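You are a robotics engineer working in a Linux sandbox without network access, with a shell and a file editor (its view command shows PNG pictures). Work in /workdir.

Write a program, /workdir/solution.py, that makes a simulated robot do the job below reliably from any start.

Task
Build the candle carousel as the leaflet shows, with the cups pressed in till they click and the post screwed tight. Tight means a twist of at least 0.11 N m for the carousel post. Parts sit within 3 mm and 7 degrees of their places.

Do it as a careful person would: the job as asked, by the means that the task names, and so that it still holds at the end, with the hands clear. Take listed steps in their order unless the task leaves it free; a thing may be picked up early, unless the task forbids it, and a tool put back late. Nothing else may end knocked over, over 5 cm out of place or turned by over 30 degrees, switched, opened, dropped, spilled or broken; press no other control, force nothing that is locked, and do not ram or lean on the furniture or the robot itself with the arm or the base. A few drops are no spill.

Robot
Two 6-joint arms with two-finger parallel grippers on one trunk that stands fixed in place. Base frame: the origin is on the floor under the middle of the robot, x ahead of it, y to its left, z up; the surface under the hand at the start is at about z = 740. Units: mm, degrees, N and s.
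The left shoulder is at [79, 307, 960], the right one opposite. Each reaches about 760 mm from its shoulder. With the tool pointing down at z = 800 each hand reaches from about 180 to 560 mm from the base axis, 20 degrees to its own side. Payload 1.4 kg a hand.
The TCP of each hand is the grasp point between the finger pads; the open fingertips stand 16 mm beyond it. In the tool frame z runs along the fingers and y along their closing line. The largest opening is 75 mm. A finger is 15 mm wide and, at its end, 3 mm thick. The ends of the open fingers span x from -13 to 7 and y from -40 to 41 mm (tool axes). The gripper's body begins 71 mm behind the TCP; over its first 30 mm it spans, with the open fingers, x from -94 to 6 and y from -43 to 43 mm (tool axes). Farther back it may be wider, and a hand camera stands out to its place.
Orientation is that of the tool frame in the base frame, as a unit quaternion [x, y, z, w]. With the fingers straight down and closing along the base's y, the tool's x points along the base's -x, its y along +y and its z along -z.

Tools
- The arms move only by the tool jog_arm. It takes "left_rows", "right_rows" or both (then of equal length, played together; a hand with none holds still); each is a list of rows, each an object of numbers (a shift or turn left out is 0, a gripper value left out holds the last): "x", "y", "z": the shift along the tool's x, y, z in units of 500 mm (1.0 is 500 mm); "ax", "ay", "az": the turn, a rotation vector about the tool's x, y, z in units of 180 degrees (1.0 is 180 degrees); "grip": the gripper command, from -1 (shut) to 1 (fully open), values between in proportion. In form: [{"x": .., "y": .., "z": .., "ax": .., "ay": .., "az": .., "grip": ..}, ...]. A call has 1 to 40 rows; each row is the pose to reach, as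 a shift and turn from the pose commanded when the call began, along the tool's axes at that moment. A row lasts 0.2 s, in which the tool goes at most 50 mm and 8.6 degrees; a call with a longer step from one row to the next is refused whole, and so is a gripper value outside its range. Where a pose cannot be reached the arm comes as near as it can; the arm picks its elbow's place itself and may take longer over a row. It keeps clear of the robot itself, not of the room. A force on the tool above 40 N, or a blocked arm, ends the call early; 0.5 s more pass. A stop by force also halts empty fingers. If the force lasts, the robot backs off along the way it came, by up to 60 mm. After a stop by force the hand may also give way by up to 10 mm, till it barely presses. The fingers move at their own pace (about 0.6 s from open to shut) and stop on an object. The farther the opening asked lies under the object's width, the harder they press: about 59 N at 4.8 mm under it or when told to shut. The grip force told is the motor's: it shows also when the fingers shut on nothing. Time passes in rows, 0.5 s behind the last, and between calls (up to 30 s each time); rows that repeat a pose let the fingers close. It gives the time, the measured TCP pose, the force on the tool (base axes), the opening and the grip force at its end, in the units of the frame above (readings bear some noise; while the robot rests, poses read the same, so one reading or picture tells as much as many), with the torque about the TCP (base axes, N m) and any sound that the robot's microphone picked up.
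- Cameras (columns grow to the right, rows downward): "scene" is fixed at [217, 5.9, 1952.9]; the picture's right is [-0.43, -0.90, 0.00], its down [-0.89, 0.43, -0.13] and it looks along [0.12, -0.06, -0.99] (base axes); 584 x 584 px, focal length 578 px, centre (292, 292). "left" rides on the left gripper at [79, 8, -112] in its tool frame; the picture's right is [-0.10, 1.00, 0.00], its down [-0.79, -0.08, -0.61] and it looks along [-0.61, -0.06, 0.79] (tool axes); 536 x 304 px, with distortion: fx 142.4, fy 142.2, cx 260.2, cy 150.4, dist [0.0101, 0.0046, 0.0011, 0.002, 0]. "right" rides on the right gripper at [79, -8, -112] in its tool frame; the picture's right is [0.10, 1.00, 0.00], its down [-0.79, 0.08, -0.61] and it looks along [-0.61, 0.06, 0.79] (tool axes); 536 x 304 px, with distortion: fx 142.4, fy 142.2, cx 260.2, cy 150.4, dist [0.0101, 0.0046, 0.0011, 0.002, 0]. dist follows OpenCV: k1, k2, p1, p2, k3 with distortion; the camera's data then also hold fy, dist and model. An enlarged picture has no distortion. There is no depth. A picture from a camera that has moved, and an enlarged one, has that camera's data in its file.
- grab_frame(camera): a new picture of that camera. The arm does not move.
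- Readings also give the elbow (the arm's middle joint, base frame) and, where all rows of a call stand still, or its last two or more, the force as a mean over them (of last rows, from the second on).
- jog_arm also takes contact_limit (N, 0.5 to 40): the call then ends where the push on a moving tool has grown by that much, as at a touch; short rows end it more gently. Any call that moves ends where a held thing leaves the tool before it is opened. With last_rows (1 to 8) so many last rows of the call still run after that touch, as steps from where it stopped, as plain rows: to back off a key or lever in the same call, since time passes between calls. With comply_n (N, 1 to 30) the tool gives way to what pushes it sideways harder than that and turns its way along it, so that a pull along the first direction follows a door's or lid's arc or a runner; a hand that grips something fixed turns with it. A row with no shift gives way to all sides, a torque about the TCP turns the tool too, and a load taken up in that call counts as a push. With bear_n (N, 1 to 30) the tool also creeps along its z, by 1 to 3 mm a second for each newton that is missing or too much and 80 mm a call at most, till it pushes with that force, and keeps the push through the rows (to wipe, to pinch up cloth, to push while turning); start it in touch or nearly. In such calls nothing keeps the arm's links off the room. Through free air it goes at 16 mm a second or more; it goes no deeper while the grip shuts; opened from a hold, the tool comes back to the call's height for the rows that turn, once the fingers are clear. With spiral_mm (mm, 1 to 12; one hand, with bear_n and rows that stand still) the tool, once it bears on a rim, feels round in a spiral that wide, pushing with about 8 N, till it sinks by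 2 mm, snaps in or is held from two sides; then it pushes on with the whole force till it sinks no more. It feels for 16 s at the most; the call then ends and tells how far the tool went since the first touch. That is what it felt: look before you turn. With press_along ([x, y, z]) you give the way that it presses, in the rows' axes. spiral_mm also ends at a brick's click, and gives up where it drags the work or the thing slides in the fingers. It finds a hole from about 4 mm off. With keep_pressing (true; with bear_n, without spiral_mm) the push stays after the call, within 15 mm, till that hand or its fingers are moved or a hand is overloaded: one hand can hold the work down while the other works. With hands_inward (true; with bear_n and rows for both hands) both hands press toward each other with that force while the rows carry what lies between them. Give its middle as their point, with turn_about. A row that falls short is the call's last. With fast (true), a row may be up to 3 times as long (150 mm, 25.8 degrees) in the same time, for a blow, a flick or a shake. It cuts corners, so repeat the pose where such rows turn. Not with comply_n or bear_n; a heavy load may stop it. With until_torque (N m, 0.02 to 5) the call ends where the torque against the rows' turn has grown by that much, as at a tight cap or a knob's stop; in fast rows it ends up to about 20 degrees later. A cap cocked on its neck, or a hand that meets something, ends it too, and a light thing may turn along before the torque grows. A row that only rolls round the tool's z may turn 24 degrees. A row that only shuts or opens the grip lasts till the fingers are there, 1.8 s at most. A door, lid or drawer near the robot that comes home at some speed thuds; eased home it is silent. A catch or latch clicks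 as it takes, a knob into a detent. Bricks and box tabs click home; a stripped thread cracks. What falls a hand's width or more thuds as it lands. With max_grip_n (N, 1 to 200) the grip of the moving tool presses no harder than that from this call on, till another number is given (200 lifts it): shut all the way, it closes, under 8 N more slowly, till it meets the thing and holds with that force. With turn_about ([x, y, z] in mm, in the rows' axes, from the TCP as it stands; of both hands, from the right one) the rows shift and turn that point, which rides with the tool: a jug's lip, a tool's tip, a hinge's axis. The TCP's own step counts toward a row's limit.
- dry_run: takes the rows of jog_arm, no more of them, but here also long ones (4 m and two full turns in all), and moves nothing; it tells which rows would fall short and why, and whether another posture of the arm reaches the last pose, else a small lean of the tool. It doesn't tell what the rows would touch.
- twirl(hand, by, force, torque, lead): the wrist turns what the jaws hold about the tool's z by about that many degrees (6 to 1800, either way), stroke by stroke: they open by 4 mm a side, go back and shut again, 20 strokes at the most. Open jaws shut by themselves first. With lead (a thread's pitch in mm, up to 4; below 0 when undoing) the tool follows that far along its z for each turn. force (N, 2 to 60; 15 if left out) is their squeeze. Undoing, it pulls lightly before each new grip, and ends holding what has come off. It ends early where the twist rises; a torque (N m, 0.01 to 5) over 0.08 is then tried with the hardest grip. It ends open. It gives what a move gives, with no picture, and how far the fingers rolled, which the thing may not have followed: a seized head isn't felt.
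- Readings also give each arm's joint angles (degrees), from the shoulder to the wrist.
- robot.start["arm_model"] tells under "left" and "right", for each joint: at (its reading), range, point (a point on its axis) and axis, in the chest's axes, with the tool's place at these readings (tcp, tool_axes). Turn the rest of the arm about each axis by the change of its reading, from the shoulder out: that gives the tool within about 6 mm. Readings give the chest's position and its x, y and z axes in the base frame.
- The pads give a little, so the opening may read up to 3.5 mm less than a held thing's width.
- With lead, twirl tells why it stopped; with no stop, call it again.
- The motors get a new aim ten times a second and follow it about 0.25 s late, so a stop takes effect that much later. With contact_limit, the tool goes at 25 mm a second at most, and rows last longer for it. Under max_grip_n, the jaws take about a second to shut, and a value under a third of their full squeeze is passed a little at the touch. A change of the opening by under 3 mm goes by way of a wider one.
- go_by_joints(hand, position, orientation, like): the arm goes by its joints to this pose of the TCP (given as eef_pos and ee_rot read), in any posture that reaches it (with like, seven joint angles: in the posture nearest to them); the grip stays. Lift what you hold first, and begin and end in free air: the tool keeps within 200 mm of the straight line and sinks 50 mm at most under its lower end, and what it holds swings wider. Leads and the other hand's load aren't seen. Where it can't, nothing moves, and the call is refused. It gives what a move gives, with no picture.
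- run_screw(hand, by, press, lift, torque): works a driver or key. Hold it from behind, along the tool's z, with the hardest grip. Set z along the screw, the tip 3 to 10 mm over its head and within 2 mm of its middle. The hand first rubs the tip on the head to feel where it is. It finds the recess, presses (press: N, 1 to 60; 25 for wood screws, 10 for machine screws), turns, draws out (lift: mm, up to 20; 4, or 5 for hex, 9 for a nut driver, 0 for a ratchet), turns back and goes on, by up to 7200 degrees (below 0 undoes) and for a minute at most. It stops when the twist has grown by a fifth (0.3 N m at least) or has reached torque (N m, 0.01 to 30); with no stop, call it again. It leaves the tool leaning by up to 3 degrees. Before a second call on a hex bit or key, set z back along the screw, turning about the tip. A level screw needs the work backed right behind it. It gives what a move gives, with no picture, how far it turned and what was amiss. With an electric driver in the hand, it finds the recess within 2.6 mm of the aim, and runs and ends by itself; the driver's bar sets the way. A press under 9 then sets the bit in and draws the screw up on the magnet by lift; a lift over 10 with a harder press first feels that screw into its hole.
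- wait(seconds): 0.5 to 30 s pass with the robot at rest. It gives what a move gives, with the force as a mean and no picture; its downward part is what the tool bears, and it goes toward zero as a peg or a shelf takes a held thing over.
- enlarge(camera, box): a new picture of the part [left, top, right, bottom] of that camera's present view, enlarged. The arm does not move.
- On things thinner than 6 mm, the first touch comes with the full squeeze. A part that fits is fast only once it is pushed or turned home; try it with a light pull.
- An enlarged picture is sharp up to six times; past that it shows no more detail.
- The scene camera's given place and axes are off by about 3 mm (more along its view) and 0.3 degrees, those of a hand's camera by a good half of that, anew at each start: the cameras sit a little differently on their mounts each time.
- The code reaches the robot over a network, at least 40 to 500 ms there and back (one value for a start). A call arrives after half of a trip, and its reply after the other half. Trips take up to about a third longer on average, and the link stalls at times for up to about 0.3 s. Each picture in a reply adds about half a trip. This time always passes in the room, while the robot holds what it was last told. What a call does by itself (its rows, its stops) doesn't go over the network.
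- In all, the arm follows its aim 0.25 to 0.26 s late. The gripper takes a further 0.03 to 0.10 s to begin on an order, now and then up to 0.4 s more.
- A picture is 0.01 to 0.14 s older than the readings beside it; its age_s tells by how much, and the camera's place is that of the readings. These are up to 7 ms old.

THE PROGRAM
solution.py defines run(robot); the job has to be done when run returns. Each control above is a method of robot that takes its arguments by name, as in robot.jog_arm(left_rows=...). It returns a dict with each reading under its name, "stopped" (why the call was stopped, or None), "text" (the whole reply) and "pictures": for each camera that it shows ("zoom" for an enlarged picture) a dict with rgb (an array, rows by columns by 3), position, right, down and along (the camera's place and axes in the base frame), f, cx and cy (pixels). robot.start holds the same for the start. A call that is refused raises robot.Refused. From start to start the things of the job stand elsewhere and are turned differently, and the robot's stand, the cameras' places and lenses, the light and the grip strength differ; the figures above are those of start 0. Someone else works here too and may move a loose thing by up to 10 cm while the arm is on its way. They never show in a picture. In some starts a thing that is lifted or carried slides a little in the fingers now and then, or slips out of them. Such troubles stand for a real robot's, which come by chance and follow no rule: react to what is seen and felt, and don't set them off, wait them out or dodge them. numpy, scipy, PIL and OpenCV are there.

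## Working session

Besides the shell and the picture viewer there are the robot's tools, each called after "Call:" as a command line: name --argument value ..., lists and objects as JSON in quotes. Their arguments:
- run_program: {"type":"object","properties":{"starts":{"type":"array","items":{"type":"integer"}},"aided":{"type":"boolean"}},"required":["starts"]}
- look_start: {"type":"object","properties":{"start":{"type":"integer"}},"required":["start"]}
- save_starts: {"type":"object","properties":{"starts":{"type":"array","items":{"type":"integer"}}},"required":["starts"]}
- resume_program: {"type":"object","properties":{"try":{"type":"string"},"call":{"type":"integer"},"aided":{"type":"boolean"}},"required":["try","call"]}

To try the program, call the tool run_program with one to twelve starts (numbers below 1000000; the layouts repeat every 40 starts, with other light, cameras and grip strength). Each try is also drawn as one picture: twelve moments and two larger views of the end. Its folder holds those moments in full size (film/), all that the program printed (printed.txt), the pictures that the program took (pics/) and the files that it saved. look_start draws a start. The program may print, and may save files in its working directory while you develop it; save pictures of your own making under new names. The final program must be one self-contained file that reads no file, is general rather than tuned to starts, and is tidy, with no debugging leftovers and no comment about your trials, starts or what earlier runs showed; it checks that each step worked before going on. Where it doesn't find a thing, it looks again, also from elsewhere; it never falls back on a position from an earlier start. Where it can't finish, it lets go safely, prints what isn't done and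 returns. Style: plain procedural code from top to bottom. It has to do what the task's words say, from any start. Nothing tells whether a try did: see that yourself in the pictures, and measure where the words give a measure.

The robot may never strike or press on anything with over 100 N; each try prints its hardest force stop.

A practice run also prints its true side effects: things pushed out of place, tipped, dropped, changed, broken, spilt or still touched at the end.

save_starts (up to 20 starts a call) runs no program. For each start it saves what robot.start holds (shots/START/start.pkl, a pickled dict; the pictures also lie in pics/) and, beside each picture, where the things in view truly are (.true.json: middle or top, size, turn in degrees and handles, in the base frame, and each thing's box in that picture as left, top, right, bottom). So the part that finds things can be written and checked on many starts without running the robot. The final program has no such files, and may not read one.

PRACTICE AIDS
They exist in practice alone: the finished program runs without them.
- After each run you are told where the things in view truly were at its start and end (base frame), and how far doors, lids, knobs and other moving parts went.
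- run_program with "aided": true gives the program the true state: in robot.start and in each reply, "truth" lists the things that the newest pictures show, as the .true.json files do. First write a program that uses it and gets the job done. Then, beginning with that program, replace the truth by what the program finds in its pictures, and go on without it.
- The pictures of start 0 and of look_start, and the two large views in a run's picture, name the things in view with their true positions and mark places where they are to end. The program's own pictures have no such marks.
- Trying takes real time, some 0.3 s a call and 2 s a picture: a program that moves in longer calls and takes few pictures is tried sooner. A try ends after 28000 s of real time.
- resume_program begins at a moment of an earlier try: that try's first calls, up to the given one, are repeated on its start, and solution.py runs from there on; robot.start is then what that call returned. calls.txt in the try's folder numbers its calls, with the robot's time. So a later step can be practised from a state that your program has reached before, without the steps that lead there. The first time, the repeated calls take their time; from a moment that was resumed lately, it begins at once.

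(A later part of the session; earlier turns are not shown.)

View /tmp/m.png

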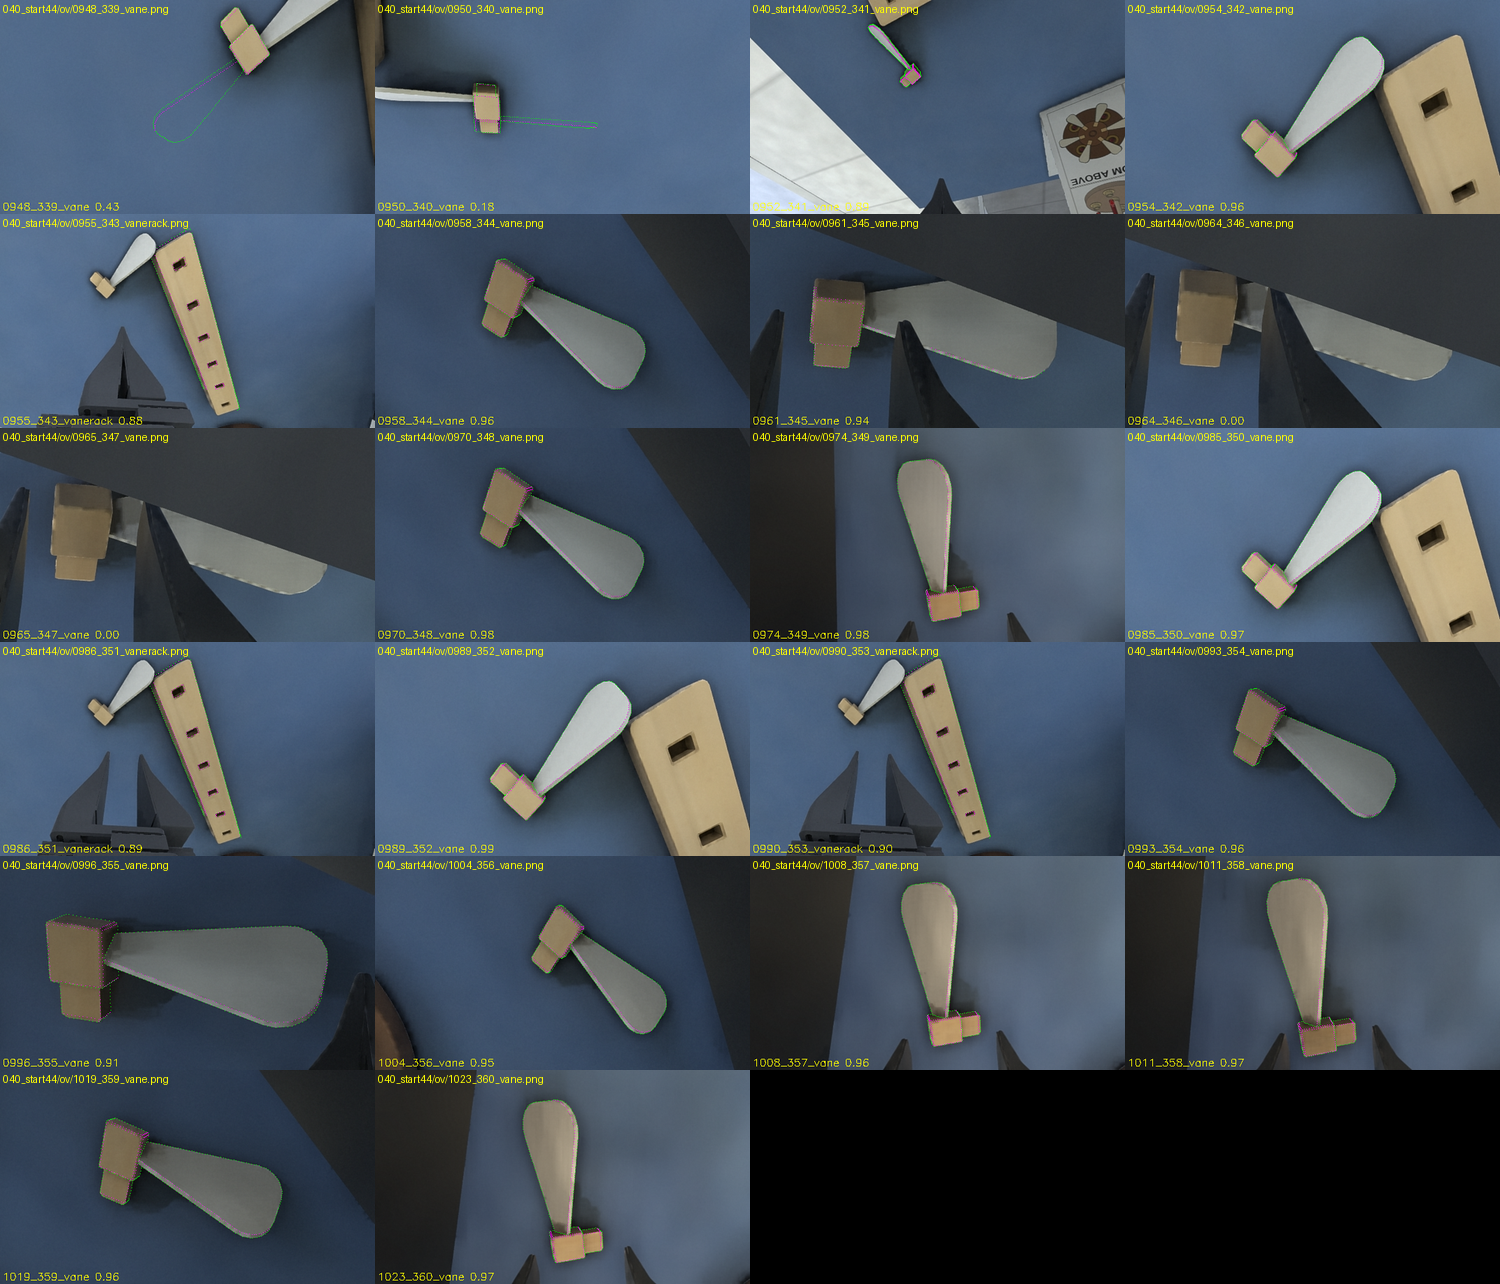

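```bash
cd /workdir && wc -l src/*.py && cat src/8_job.py
```

```text
   139 src/1_geometry.py
   157 src/2_models.py
   271 src/3_vision.py
   301 src/4_arm.py
   330 src/5_survey.py
   372 src/6_plan.py
   481 src/7_hands.py
   156 src/8_job.py
  2207 total


# ---------------------------------------------------------------- the job

def carry_carousel():
    """Take the carousel to where the arms work better, if there is such a place and it is seen to be free."""
    base, seen = all_of("base")[0], []
    while plan := plan_carry(base):
        hand, grasp, width, hover, goal = plan
        near = [thing for thing in others(base, *seen) if thing["kind"] in PARTS and not thing["on"]
                and norm((middle_of(thing) - goal[:3, 3])[:2]) < 220]
        for thing in near:
            inspect(thing)
        seen += near
        if not near:
            log('carry', hand, base["pose"][:2, 3], goal[:2, 3], tilt_of(grasp))  # DEV
            state["carousel goal"] = goal
            pick(hand, base, grasp, width, hover)
            deliver(hand)
            return


def deliver(hand):
    """Take what is in the hand to its seat and see that it sits there, or put it on the table."""
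    part = state[hand]["load"]
    goal, seat = (state["carousel goal"], None) if part["kind"] == "base" else plan_delivery(hand)
    if seat is None:
        set_down(hand, goal)
        part["unsure"] = True
        return
    insert(hand, goal, *seat)
    if part["done"] and not part["fast"]:
        check_seat(hand, part)


def advance(kind):
    """Do the next thing toward building in the parts of this kind."""
    base, loaded = all_of("base")[0], [hand for hand in HANDS if state[hand]["load"]]
    inspected = [thing for thing in things if thing["unsure"] and not is_held(thing) and (thing["done"] or not loaded)]
    for thing in inspected:
        inspect(thing)
    if loaded:
        return deliver(loaded[0])
    waiting = [part for part in all_of(kind) if not part["done"]]
    if not free_seats(kind):
        return None
    if not waiting:
        state["fallen"].add(kind)
        if not find_all({kind: len(all_of(kind)) + 1}, table_pictures(0)):
            raise Trouble(f"a {kind} was not found")
        return None
    part = state["part"] = min(waiting, key=lambda part: (part["failures"] // 2, -part["moves"],
                                                          norm(middle_of(part) - middle_of(base))))
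    if kind == "post" and part["on"] is base:
        return screw(part)
    if not done_of("hub") and state["carried for"].count(kind) < 2 + part["failures"] // 2:
        state["carried for"].append(kind)
        return carry_carousel()
    part = (None if done_of("hub") else hemmed_in()) or part
    part = state["part"] = in_the_way(part) or part
    if not state["hub turns"] and not any(part is thing for thing in inspected):
        inspect(part)
    if sweep := plan_nudge(part):
        return nudge(part, *sweep)
    hand, grasp, width, degrees = plan_pick(part)
    if degrees:
        return turn_hub(all_of("hub")[0], degrees)
    pick(hand, part, grasp, width, HOVER[part["kind"]])
    return deliver(hand)


def is_held(thing):
    return any(state[hand]["load"] is root_of(thing) for hand in HANDS)


def recover():
    """After a mishap: take the push off, note where it happened and what has slipped out, and get the hands clear."""
    call("wait", seconds=2)
    state["hub turns"] = 0
    for hand in HANDS:
        arm = state[hand]
        part = arm["load"]
        relax(hand)
        if arm["top"] is not None:
            arm["barred"].append(joints_of(hand))
        if part and not holds(hand):
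            relocate(part, load_pose(hand))
            relocate(part, on_table(part))
            state["fallen"].add(part["kind"])
            part["unsure"], arm["load"] = True, None
        if not arm["load"] and arm["top"] is not None:
            unclasp(hand)
        rise(hand)


def attempt(step, *arguments):
    """Take a step; tells whether it went without a mishap."""
    try:
        step(*arguments)
        return True
    except (Trouble, ValueError, state["robot"].Refused) as trouble:
        state["last trouble"] = str(trouble)
        log('TROUBLE', trouble, __import__("traceback").format_exc() * isinstance(trouble, ValueError))  # DEV
        return False


def build(kind):
    """Build in all parts of one kind; tells whether that worked."""
    state["step"], mishaps = kind, 0
    for _ in range(30 + 16 * PARTS[kind]["count"]):
        if len(done_of(kind)) == PARTS[kind]["count"] or not free_seats(kind) or mishaps > 8:
            break
        before = len(done_of(kind))
        if not attempt(advance, kind):
            mishaps += 1
            (state["part"] or all_of("base")[0])["failures"] += 1
            attempt(recover)
        if len(done_of(kind)) > before:
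            mishaps = 0
            for hand in HANDS:
                state[hand]["barred"].clear()
        checkpoint(kind)  # DEV
    return len(done_of(kind)) == PARTS[kind]["count"]


def review():
    """Look the loosely sitting parts over once more; one that is out of place is to do again."""
    hub = all_of("hub")[0]
    inspect(hub)
    for part in done_of("vane") + done_of("candle"):
        check_seat(min(HANDS, key=lambda hand: norm(tool_of(hand)[:3, 3] - middle_of(hub))), part)


def clear_hand(hand):
    """Put down what the hand still holds, and take it out of the way."""
    part = state[hand]["load"]
    if part:
        set_down(hand, state["carousel goal"] if part["kind"] == "base" else plan_set_aside(hand))
    park(hand)


def run(robot):
    set_up(robot)
    if any(attempt(survey) for _ in range(3)):
        for _ in range(4):
            if not all(build(kind) for kind in PARTS):
                break
            if attempt(review) and all(len(done_of(kind)) == part["count"] for kind, part in PARTS.items()):
                break
    for hand in HANDS:
        if not attempt(clear_hand, hand):
            attempt(recover)
            attempt(clear_hand, hand)
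    missing = [f"{part['count'] - len(done_of(kind))} x {kind}" for kind, part in PARTS.items()
               if len(done_of(kind)) < part["count"]]
    print(f"Not built in: {', '.join(missing)} ({state['last trouble']})." if missing else "The carousel is built.")
```

```bash
cd /workdir && cat src/6_plan.py
```

```text
# ---------------------------------------------------------------- choosing grasps

PAD = np.array([(-6, 0, 16), (4.7, 0, 16), (6.3, 0, 14), (6.3, 0, -12), (-29, 0, -12), (-8, 0, 14)])
FINGER_ROOM = 12.0      # how much wider than the part the fingers open
NUDGE = 45.0            # how far a part that cannot be taken is swept
HARD = 90.0             # the cost above which a part is hard to take
REGRASP = 25.0          # the cost of putting a part down to take it another way


def pinches(kind, frame, width, floor, depth=9.5, leans=np.arange(-50, 111, 10)):
    """Grasps (tool pose, width) that close along a frame's y and lean from its -z, the fingertips above a floor."""
    tools = pointing(0, leans.astype(float)) @ shift(1, 0, -depth)
    tools = frame @ shift(z=np.maximum(0, floor - put(tools, PAD)[..., 2].min(1))) @ tools
    balls = np.vstack([finger_balls(width + 2), finger_balls(width + FINGER_ROOM), BODY_BALLS,
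                       CAMERA_BALLS + [0, 0, 0, 18]])
    gaps = model_gaps(centres_of(tools, balls), balls[:, 3], [(MODELS[kind], np.eye(4))])
    return [(tool, width) for tool in tools[gaps > 0.3]]


def rod_pinches(kind, heights, width):
    """From the top end, and across the rod so shallowly that it can be taken lying."""
    grasps = pinches(kind, shift(z=heights[0]), width, -20)
    for height in heights:
        for pitch, leans in ((90, np.arange(0, 61, 15)), (-90, np.arange(-60, 1, 15))):
            grasps += pinches(kind, shift(z=height) @ turn(Y, pitch), width, 1.8 - width / 2, leans=leans)
    return grasps


def vane_pinches():
    """Across the block's ends at the two corners that the blade leaves free, across its sides, and from top to peg."""
    grasps = []
    for flip in turn(Z, np.array([0.0, 180])):
        for corner in (shift(0, -2.5, 15) @ turn(X, 35), shift(0, 2.5, 7) @ turn(X, 215)):
            grasps += pinches("vane", corner @ turn(Z, 90) @ flip, 16, -2.3, 11, np.arange(-50, 86, 7.5))
        grasps += pinches("vane", shift(-1, 0, 10) @ flip, 12, -7, leans=np.arange(-30, 61, 15))
        for rest, _ in RESTING["vane"][:2]:
            middle = put(rest, [(0, 0, 3)])[0]
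            grasps += pinches("vane", inv(rest) @ shift(*middle[:2], TABLE + 5) @ flip, 31, -3.5, 12, np.arange(-10, 51, 15))
    return grasps


RIM = shift(38, 0, -8.5) @ turn(Y, 90) @ turn(Z, np.array([90.0, -90]))      # where a hub on its back is taken
GRASPS = {
    "base": pinches("base", shift(z=8), 7.4, -5.5, leans=np.arange(-30, 51, 10)),
    "post": rod_pinches("post", (146, 90, 35), 20),
    "cup": pinches("cup", shift(z=8), 20.8, -6.5) + pinches("cup", shift(z=12), 20.8, -6.5, leans=np.arange(42, 58, 3))
    + pinches("cup", shift(z=-10) @ turn(X, 180), 15.8, -3.5, 12),
    "candle": rod_pinches("candle", [48], 12.5),
    "hub": pinches("hub", shift(z=15), 22, -12) + pinches("hub", shift(z=22), 22, -6.5, leans=np.arange(-20, 41, 10))
    + [grasp for frame in RIM for grasp in pinches("hub", frame, 17, -6, leans=np.arange(-30, 46, 15))],
    "vane": vane_pinches(),
}
# How high above its goal the hand waits and looks.
HOVER = {"base": 40, "post": 62, "cup": 35, "candle": 45, "hub": 55, "vane": 35}
# The parts in the leaflet's order: how many, what they go on, their seats there, how deep they go in,
# how hard they are pressed, and how near the seat they must then be.
PARTS = {
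    "post": dict(count=1, support="base", seats=[shift(z=4.5)], depth=8, push=3, within=2.5),
    "cup": dict(count=4, support="base", seats=CUP_HOLES @ shift(z=6), depth=6, push=14, within=0),
    "candle": dict(count=4, support="cup", seats=[shift(z=2)], depth=14, push=4, within=5),
    "hub": dict(count=1, support="post", seats=[shift(z=181)], depth=30, push=5, within=5),
    "vane": dict(count=6, support="hub", seats=SOCKETS, depth=12, push=4, within=3),
}
# The ways in which parts are put on the table, and ways from which they topple into the first of these when let go.
PUT_DOWN = {"post": [resting(0), resting(11.5, 90)], "cup": [rest for rest, _ in RESTING["cup"]],
            "candle": [resting(0), resting(6.5, 90)], "hub": [resting(17)],
            "vane": [RESTING["vane"][0][0], RESTING["vane"][2][0]]}
TOPPLING = {"hub": [resting(41.3, 40)], "vane": [resting(12, 0, -25), resting(16.1, -8, -125), resting(17.1, -8, -131)]}


def lack(value, wanted):
    return np.maximum(wanted - value, 0)


def rate(hand, tools, width, hover, around):
    """The cost of coming down to each of these tool poses; it rises steeply near the limits of what can be done."""
    cost = np.full(len(tools), np.inf)
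    balls = hand_balls(hand, width + FINGER_ROOM)
    height = np.min(tools[:, 2, :3] @ balls[:, :3].T - balls[:, 3], 1) + tools[:, 2, 3] - TABLE
    downward = np.flatnonzero((tools[:, Z, Z] < 0.05) & (abs(tools[:, Z, Y]) < 0.85) & (height > -1.5))
    for some in np.array_split(downward, 1 + len(downward) // 1000):
        joints = joints_for(hand, np.array([raised(tools[some], share * hover) for share in (0, 0.45, 1)]))
        room = joint_room(hand, joints).min(0)
        some, joints, room = some[room > 1], joints[:, room > 1], room[room > 1]
        if len(some):
            gap, height = gaps_at(hand, joints.reshape(-1, 6), balls, around, far=8).reshape(3, -1, 2).min(0).T
            sight = tools[some, :3, :3] @ (state[hand]["mount"][:3, 3] - [0, 0, 10])
            slant = np.degrees(np.arccos(sight[:, 2] / norm(sight, axis=1)))
            comfort = (lack(room, 14) ** 2 / 4 + 3 * lack(gap, 8) + lack(40, slant) ** 2 / 40 + 80 * tools[some, Z, Y] ** 2
                       + (180 - tilt_of(tools[some])) ** 2 / 150 + abs(joints[0, :, 4:] - [90, 0]).sum(1) / 30)
            risk = 20 * (lack(room, 5) + lack(gap, 0.8) + lack(height, -0.3))
            camera = put(raised(tools[some], hover), [state[hand]["mount"][:3, 3]])[:, 0]
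            risk += 60 * behind(SHELF["planes"][0], camera, put(tools[some], [(0, 0, 10)])[:, 0], 0.0)
            risk += sum(40 * (norm(joints - posture, axis=2).min(0) < 10) for posture in state[hand]["barred"])
            cost[some] = np.where(np.minimum(gap, height) > -1.5, comfort + risk, np.inf)
    return cost


def rate_grasps(hand, kind, grasps, poses, around):
    """For each pose of a part and each grasp, the least cost and its tool pose; round parts may be taken from any side."""
    frames, widths = map(np.array, zip(*grasps))
    spins = turn(Z, np.arange(0.0, 1 if kind == "vane" else 360, 15))
    tools = (np.array(poses)[:, None] @ spins)[:, None] @ frames[:, None]
    cost = np.empty(tools.shape[:3])
    for width in set(widths):
        alike = tools[:, widths == width]
        cost[:, widths == width] = rate(hand, alike.reshape(-1, 4, 4), width, HOVER[kind], around).reshape(alike.shape[:3])
    return cost.min(2), np.take_along_axis(tools, cost.argmin(2)[..., None, None, None], 2)[:, :, 0]


def done_of(kind):
    return [thing for thing in all_of(kind) if thing["done"]]


def free_seats(kind):
    """The supports and seat numbers that wait for a part of this kind; vanes go in clockwise, to leave room for the hand."""
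    def taken(support, number):
        return any(part["on"] is support and part["seat"] == number for part in done_of(kind))

    seats = [(support, number) for support in done_of(PARTS[kind]["support"]) for number in range(len(PARTS[kind]["seats"]))
             if not taken(support, number)]
    return [(hub, number) for hub, number in seats if kind == "vane" and taken(hub, (number + 1) % 6)] or seats


def seat_pose(kind, support, number):
    return support["pose"] @ PARTS[kind]["seats"][number]


def rate_seats(hand, part, grasps):
    """To press hard, the soft arm is sent well below the seat, where it must still keep clear of the shelf."""
    kind = part["kind"]
    around = others(part) + [dict(kind="shelf", pose=shift(-5, 0, 40))] * (kind == "cup")
    return rate_grasps(hand, kind, grasps, [seat_pose(kind, *seat) for seat in free_seats(kind)], around)


def rate_finishes(part):
    """For each hand and grasp, the least cost of seating the part, and the turn of the hub that this takes."""
    turns = np.arange(-180.0, 180, 15) if part["kind"] == "vane" and state["hub turns"] < 4 else np.zeros(1)
    support = all_of(PARTS[part["kind"]]["support"])[0]
    pose, costs = support["pose"], []
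    for degrees in turns:
        relocate(support, pose @ turn(Z, degrees))
        costs.append([rate_seats(hand, part, GRASPS[part["kind"]])[0].min(0) for hand in HANDS])
    relocate(support, pose)
    costs = np.array(costs) + np.where(turns == 0, 0, 8 + abs(turns) / 30)[:, None, None]
    return costs.min(0), turns[costs.argmin(0)]


def table_spots(thing, margin):
    """Places this far within the table's edges, and how much room each has all round once the thing is away."""
    spots = np.column_stack(grid(np.arange(220.0, 600, 20), np.arange(-500.0, 501, 20), [TABLE + 10]))
    low, high = state["table seen"]
    spots = spots[np.all((spots[:, :2] > low + margin) & (spots[:, :2] < high - margin), 1)]
    shelf = SHELF, shift(z=TABLE - SHELF["corners"][:, 2].min())
    return spots, model_gaps(spots[..., None], np.zeros(1), placed(apart_from(thing)) + [shelf], 150)


def stretch(hand, points, easy):
    """A rough cost of working at each of these points; up to the easy distance from the shoulder it is nothing."""
    distance = norm((points - arm_root(hand)[:3, 3])[..., :2], axis=-1)
    return (lack(easy, distance) ** 2 + lack(distance, 300) ** 2) / 400


def crowding(spots, point):
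    """A rough cost of having the carousel and a loose part this close together."""
    return lack(norm((spots - point)[:, :2], axis=1), 190) ** 2 / 100


def part_gaps(part, poses):
    balls = part_balls(part["kind"], np.eye(4))
    return model_gaps(centres_of(poses, balls), balls[:, 3], placed(others(part)))


def table_poses(part):
    """Poses for putting a part down at roomy spots handy for one arm or both; also each one's way of lying and gap."""
    kind, model = part["kind"], MODELS[part["kind"]]
    spots, room = table_spots(part, model["radius"] + 20)
    left, right = (stretch(hand, spots, 330) for hand in HANDS)
    common = (norm(spots - middle_of(part), axis=1) / 100 + crowding(spots, all_of("base")[0]["pose"][:3, 3])
              + 3 * lack(room, min(model["radius"], 60) + 30))
    chosen, poses, ways = [], [], []
    for cost in [left, right, left + right] * 2:
        chosen.append(spots[np.argmin(cost + common + 1000 * sum(norm(spots - spot, axis=1) < 100 for spot in chosen))])
    for way, rest in enumerate(PUT_DOWN[kind] + TOPPLING.get(kind, [])):
        upright = kind != "vane" and abs(rest[2, 2]) > 0.99
        for pose in turn(Z, np.arange(0.0, 1 if upright else 360, 20 if kind == "vane" else 45)) @ rest:
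            poses += [shift(*(spot - put(pose, [model["middle"]])[0])[:2]) @ pose for spot in chosen]
            ways += [way] * len(chosen)
    return np.array(poses), np.array(ways), part_gaps(part, np.array(poses))


def rate_detours(part, finishes):
    """The cost of going on from each grasp by way of the table, the table poses, and the cost from each of these."""
    poses, ways, gaps = table_poses(part)
    reach, _ = rate_picks(part, poses)
    detours, toppling = finishes, ways >= len(PUT_DOWN[part["kind"]])
    for _ in range(4):
        onward = (reach + np.minimum(finishes, detours)[:, None]).min((0, 2))
        onward[toppling] = np.resize(onward[ways == 0], toppling.sum()) + 10
        onward[gaps < 8] = np.inf
        detours = REGRASP + (reach + onward[:, None]).min(1)
    return detours, poses[gaps >= 8], onward[gaps >= 8]


def grounded(part):
    """A part's pose, with the small error in height taken out if it lies on the table."""
    gap = corners_of(part)[:, 2].min() - TABLE
    return shift(z=-gap if gap < 4 else 0) @ part["pose"]


def rate_picks(part, poses):
    """For each hand, pose of the part and grasp, the cost of taking it, and the tool pose."""
    kind = part["kind"]
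    return map(np.array, zip(*(rate_grasps(hand, kind, GRASPS[kind], poses, others(part)) for hand in HANDS)))


def pick_cost(part, around):
    """The least cost of taking a part as it lies among these things."""
    return min(rate_grasps(hand, part["kind"], GRASPS[part["kind"]], [grounded(part)], around)[0].min() for hand in HANDS)


def hemmed_in():
    """A vane that could hardly be taken any more once the carousel stands finished, if there is one."""
    finished = dict(kind="carousel", pose=all_of("base")[0]["pose"])
    near = [vane for vane in all_of("vane") if vane["moves"] + vane["failures"] < 2
            and norm((middle_of(vane) - finished["pose"][:3, 3])[:2]) < 300]
    return next((vane for vane in near if pick_cost(vane, others(vane) + [finished]) > HARD), None)


def in_the_way(part):
    """A loose part that is better moved before this one is taken, if there is one."""
    cost = pick_cost(part, others(part))
    near = [thing for thing in others(part) if thing["kind"] in PARTS and not thing["done"]
            and thing["moves"] + thing["failures"] < 2 and norm(middle_of(thing) - middle_of(part)) < 250]
    least = pick_cost(part, others(part, *near)) if cost > HARD else cost
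    if not least < cost - 30:
        return None
    for thing in list(near):
        rest = [other for other in near if other is not thing]
        near = rest if pick_cost(part, others(part, *rest)) < least + 10 else near
    return min(near, key=lambda thing: pick_cost(thing, others(thing)))


def plan_pick(part):
    """The hand, grasp and width to take a part with, and how far to turn the hub before that."""
    grasps, pose = GRASPS[part["kind"]], grounded(part)
    picks, tools = rate_picks(part, [pose])
    picks = picks[:, 0] + dice.uniform(0, min(4 * part["failures"] + part["moves"] ** 2, 20), picks[:, 0].shape)
    finishes, turns = rate_finishes(part) if part["kind"] == state["step"] else np.zeros((2, *picks.shape))
    onward = finishes
    if np.min(picks + finishes) > picks.min() + REGRASP + 15:
        onward = np.minimum(finishes, rate_detours(part, finishes)[0])
    if not np.isfinite(picks + onward).any():
        raise Trouble(f"no way was found to take the {part['kind']} to its place")
    side, k = np.unravel_index(np.argmin(picks + onward), picks.shape)
    degrees = turns[side, k] if onward[side, k] == finishes[side, k] else 0
    log('plan', part["kind"], HANDS[side], k, 'pick %.0f onward %.0f finish %.0f best pick %.0f best finish %.0f' % (picks[side, k], onward[side, k], finishes[side, k], picks.min(), finishes.min()), 'turn', degrees, 'tilts', round(180 - tilt_of(tools[side, 0, k])), round(180 - tilt_of(grasps[k][0])))  # DEV
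    return HANDS[side], inv(pose) @ tools[side, 0, k], grasps[k][1], degrees


def plan_nudge(part):
    """Hand, first and last tool pose and likely outcome of sweeping one end of a part along the table; None if needless."""
    as_it_lies = pick_cost(part, others(part))
    if part["on"] or corners_of(part)[:, 2].min() > TABLE + 6 or as_it_lies < HARD + 40 * part["moves"]:
        return None
    middle, sizes, angle = cv2.minAreaRect(corners_of(part)[:, :2].astype(np.float32))
    half = abs(sizes[0] - sizes[1]) / 2 + 1
    end, way = grid((0, 180), np.arange(0.0, 360, 30))
    ends = shift(*middle, TABLE + 3) @ turn(Z, angle + 90 * (sizes[1] > sizes[0]) + end) @ shift(half)
    swing = np.degrees(np.arctan2(NUDGE * np.sin(np.radians(way)), 2 * half))
    outcomes = ends @ turn(Z, way) @ shift(NUDGE) @ turn(Z, swing - way) @ inv(ends) @ grounded(part)
    picks = np.minimum(next(rate_picks(part, outcomes)).min((0, 2)), 200)
    remote = np.min([stretch(hand, outcomes[:, :3, 3], 330) for hand in HANDS], 0) + 3 * lack(outcomes[:, X, 3], 260)
    afterwards = picks + remote / 3 + 10 * lack(part_gaps(part, outcomes), 8)
    k, back, azimuth, lean = grid(np.arange(len(way)), np.arange(12, 70, 8), np.arange(-120, 121, 20), np.arange(-45, 46, 15))
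    sweeps = (ends @ turn(Z, way))[k] @ shift(np.linspace(-back, NUDGE - 15, 3))
    tools = shift(*np.moveaxis(sweeps[..., :3, 3], -1, 0)) @ pointing(azimuth, lean) @ shift(z=-15)
    tools[..., Z, 3] += 0.1 * abs(lean)
    stages = list(zip(tools, (things, others(part), others(part))))
    costs = np.array([np.mean([rate(hand, stage, -FINGER_ROOM, 35, around) for stage, around in stages], 0) for hand in HANDS])
    total = costs + back + (afterwards + dice.uniform(0, 10 * part["moves"], len(way)))[k]
    side, best = np.unravel_index(total.argmin(), total.shape)
    if not costs[side, best] + picks[k[best]] < as_it_lies:
        return None
    log('nudge', part["kind"], middle_of(part), HANDS[side], 'cost %.0f' % costs[side, best], 'pick then %.0f' % picks[k[best]], end[k[best]], way[k[best]], back[best], lean[best])  # DEV
    return HANDS[side], tools[0, best], tools[-1, best], outcomes[k[best]]


def plan_put_down(hand, poses, onward):
    """The cost and pose of the best of the table poses for the part in the hand; it may be let go a little above."""
    arm = state[hand]
    lifts = np.array([0.0, 2, 4, 7, 11])
    costs, tools = rate_grasps(hand, arm["load"]["kind"], [(inv(arm["in hand"]), arm["width"])],
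                               (shift(z=lifts)[:, None] @ poses).reshape(-1, 4, 4), others(arm["load"]))
    costs = costs[:, 0] + (np.minimum(onward, 1000) + lifts[:, None] ** 2).ravel()
    return costs.min(), tools[costs.argmin(), 0] @ arm["in hand"]


def plan_set_aside(hand):
    """A pose on the table for the part in the hand, if possible lying the usual way."""
    poses, ways, gaps = table_poses(state[hand]["load"])
    cost, pose = plan_put_down(hand, poses, 50 * lack(gaps, 8) + 30 * (ways > 0))
    if not np.isfinite(cost):
        raise Trouble(f"no way was found to put the {state[hand]['load']['kind']} anywhere")
    return pose


def plan_delivery(hand):
    """Where to take the part in the hand: its pose there, and the seat, or None if it must go by way of the table."""
    arm = state[hand]
    part = arm["load"]
    if part["kind"] != state["step"] or not free_seats(part["kind"]):
        return plan_set_aside(hand), None
    costs, tools = rate_seats(hand, part, [(inv(arm["in hand"]), arm["width"])])
    costs = costs[:, 0] + dice.uniform(0, min(4 * part["failures"], 20), len(costs)) + 40 * arm["misses"]
    best = costs.argmin()
    log('seat costs', costs.round())  # DEV
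    if costs[best] > 70:
        cost, pose = plan_put_down(hand, *rate_detours(part, rate_finishes(part)[0])[1:])
        log('table cost', cost.round(), pose[:3, 3], yaw_of(pose).round(), tilt_of(pose).round())  # DEV
        if cost + REGRASP + 15 < costs[best]:
            return pose, None
    if not np.isfinite(costs[best]):
        return plan_set_aside(hand), None
    return tools[best, 0] @ arm["in hand"], free_seats(part["kind"])[best]


def plan_stroke(thing, degrees):
    """The hand and the row of grasps round a thing's axis that turn it by this much, or as far as is comfortable."""
    kind = thing["kind"]
    spins = turn(Z, np.arange(0.0, 360, 5) * np.sign(degrees))
    options = [(hand, grasp, width) for hand in HANDS for grasp, width in GRASPS[kind] if tilt_of(grasp) > 125]
    costs = np.array([rate(hand, thing["pose"] @ spins @ grasp, width, HOVER[kind], others(thing))
                      for hand, grasp, width in options])
    choices = []
    for steps in range(min(3, round(abs(degrees) / 5)), round(abs(degrees) / 5) + 1):
        worst = np.max([np.roll(costs, -k, 1) for k in range(steps + 1)], 0)
        choices.append((worst.min() + 12 * abs(degrees) / 5 / steps, steps, *np.unravel_index(worst.argmin(), worst.shape)))
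    cost, steps, option, first = min(choices)
    if not np.isfinite(cost):
        raise Trouble(f"the {kind} cannot be turned where it stands")
    hand, grasp, width = options[option]
    return hand, np.roll(spins, -first, 0)[:steps + 1] @ grasp, width


def plan_carry(base):
    """Hand, grasp, width, hover and goal for taking the carousel to where the arms work better; None if it stands well."""
    spots, room = table_spots(base, 110)
    spots = np.vstack([base["pose"][:3, 3], spots[room >= 110]])
    costs = []
    for kind in PARTS:
        costs += [np.min([stretch(hand, spots, 390) + stretch(hand, middle_of(part), 500) for hand in HANDS], 0)
                  for part in all_of(kind) if not part["done"]]
    costs = np.mean(costs, 0) + norm((spots - spots[0])[:, :2], axis=1) / 100
    for part in things:
        if part["kind"] == "vane" or part["kind"] in PARTS and not part["on"] and middle_of(part)[X] < 230:
            costs += crowding(spots, np.maximum(middle_of(part), [250, -np.inf, 0])) / 2
    kind = "post" if done_of("post") else "base"
    for k in np.argsort(costs)[:10]:
        if costs[k] < costs[0] - 5:
            goal = shift(*(spots[k] - spots[0])[:2]) @ base["pose"]
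            around = others(*done_of("post"))
            rated = [rate_grasps(hand, kind, GRASPS[kind], [base["pose"]], around) for hand in HANDS]
            ends = [rate_grasps(hand, kind, GRASPS[kind], [goal], apart_from(base)) for hand in HANDS]
            total = np.array([start[0][0] + end[0][0] for start, end in zip(rated, ends)])
            if total.min() < 80:
                side, g = np.unravel_index(total.argmin(), total.shape)
                grasp = inv(base["pose"]) @ rated[side][1][0, g]
                return HANDS[side], grasp, GRASPS[kind][g][1], HOVER[kind], ends[side][1][0, g] @ inv(grasp)
    return None
```

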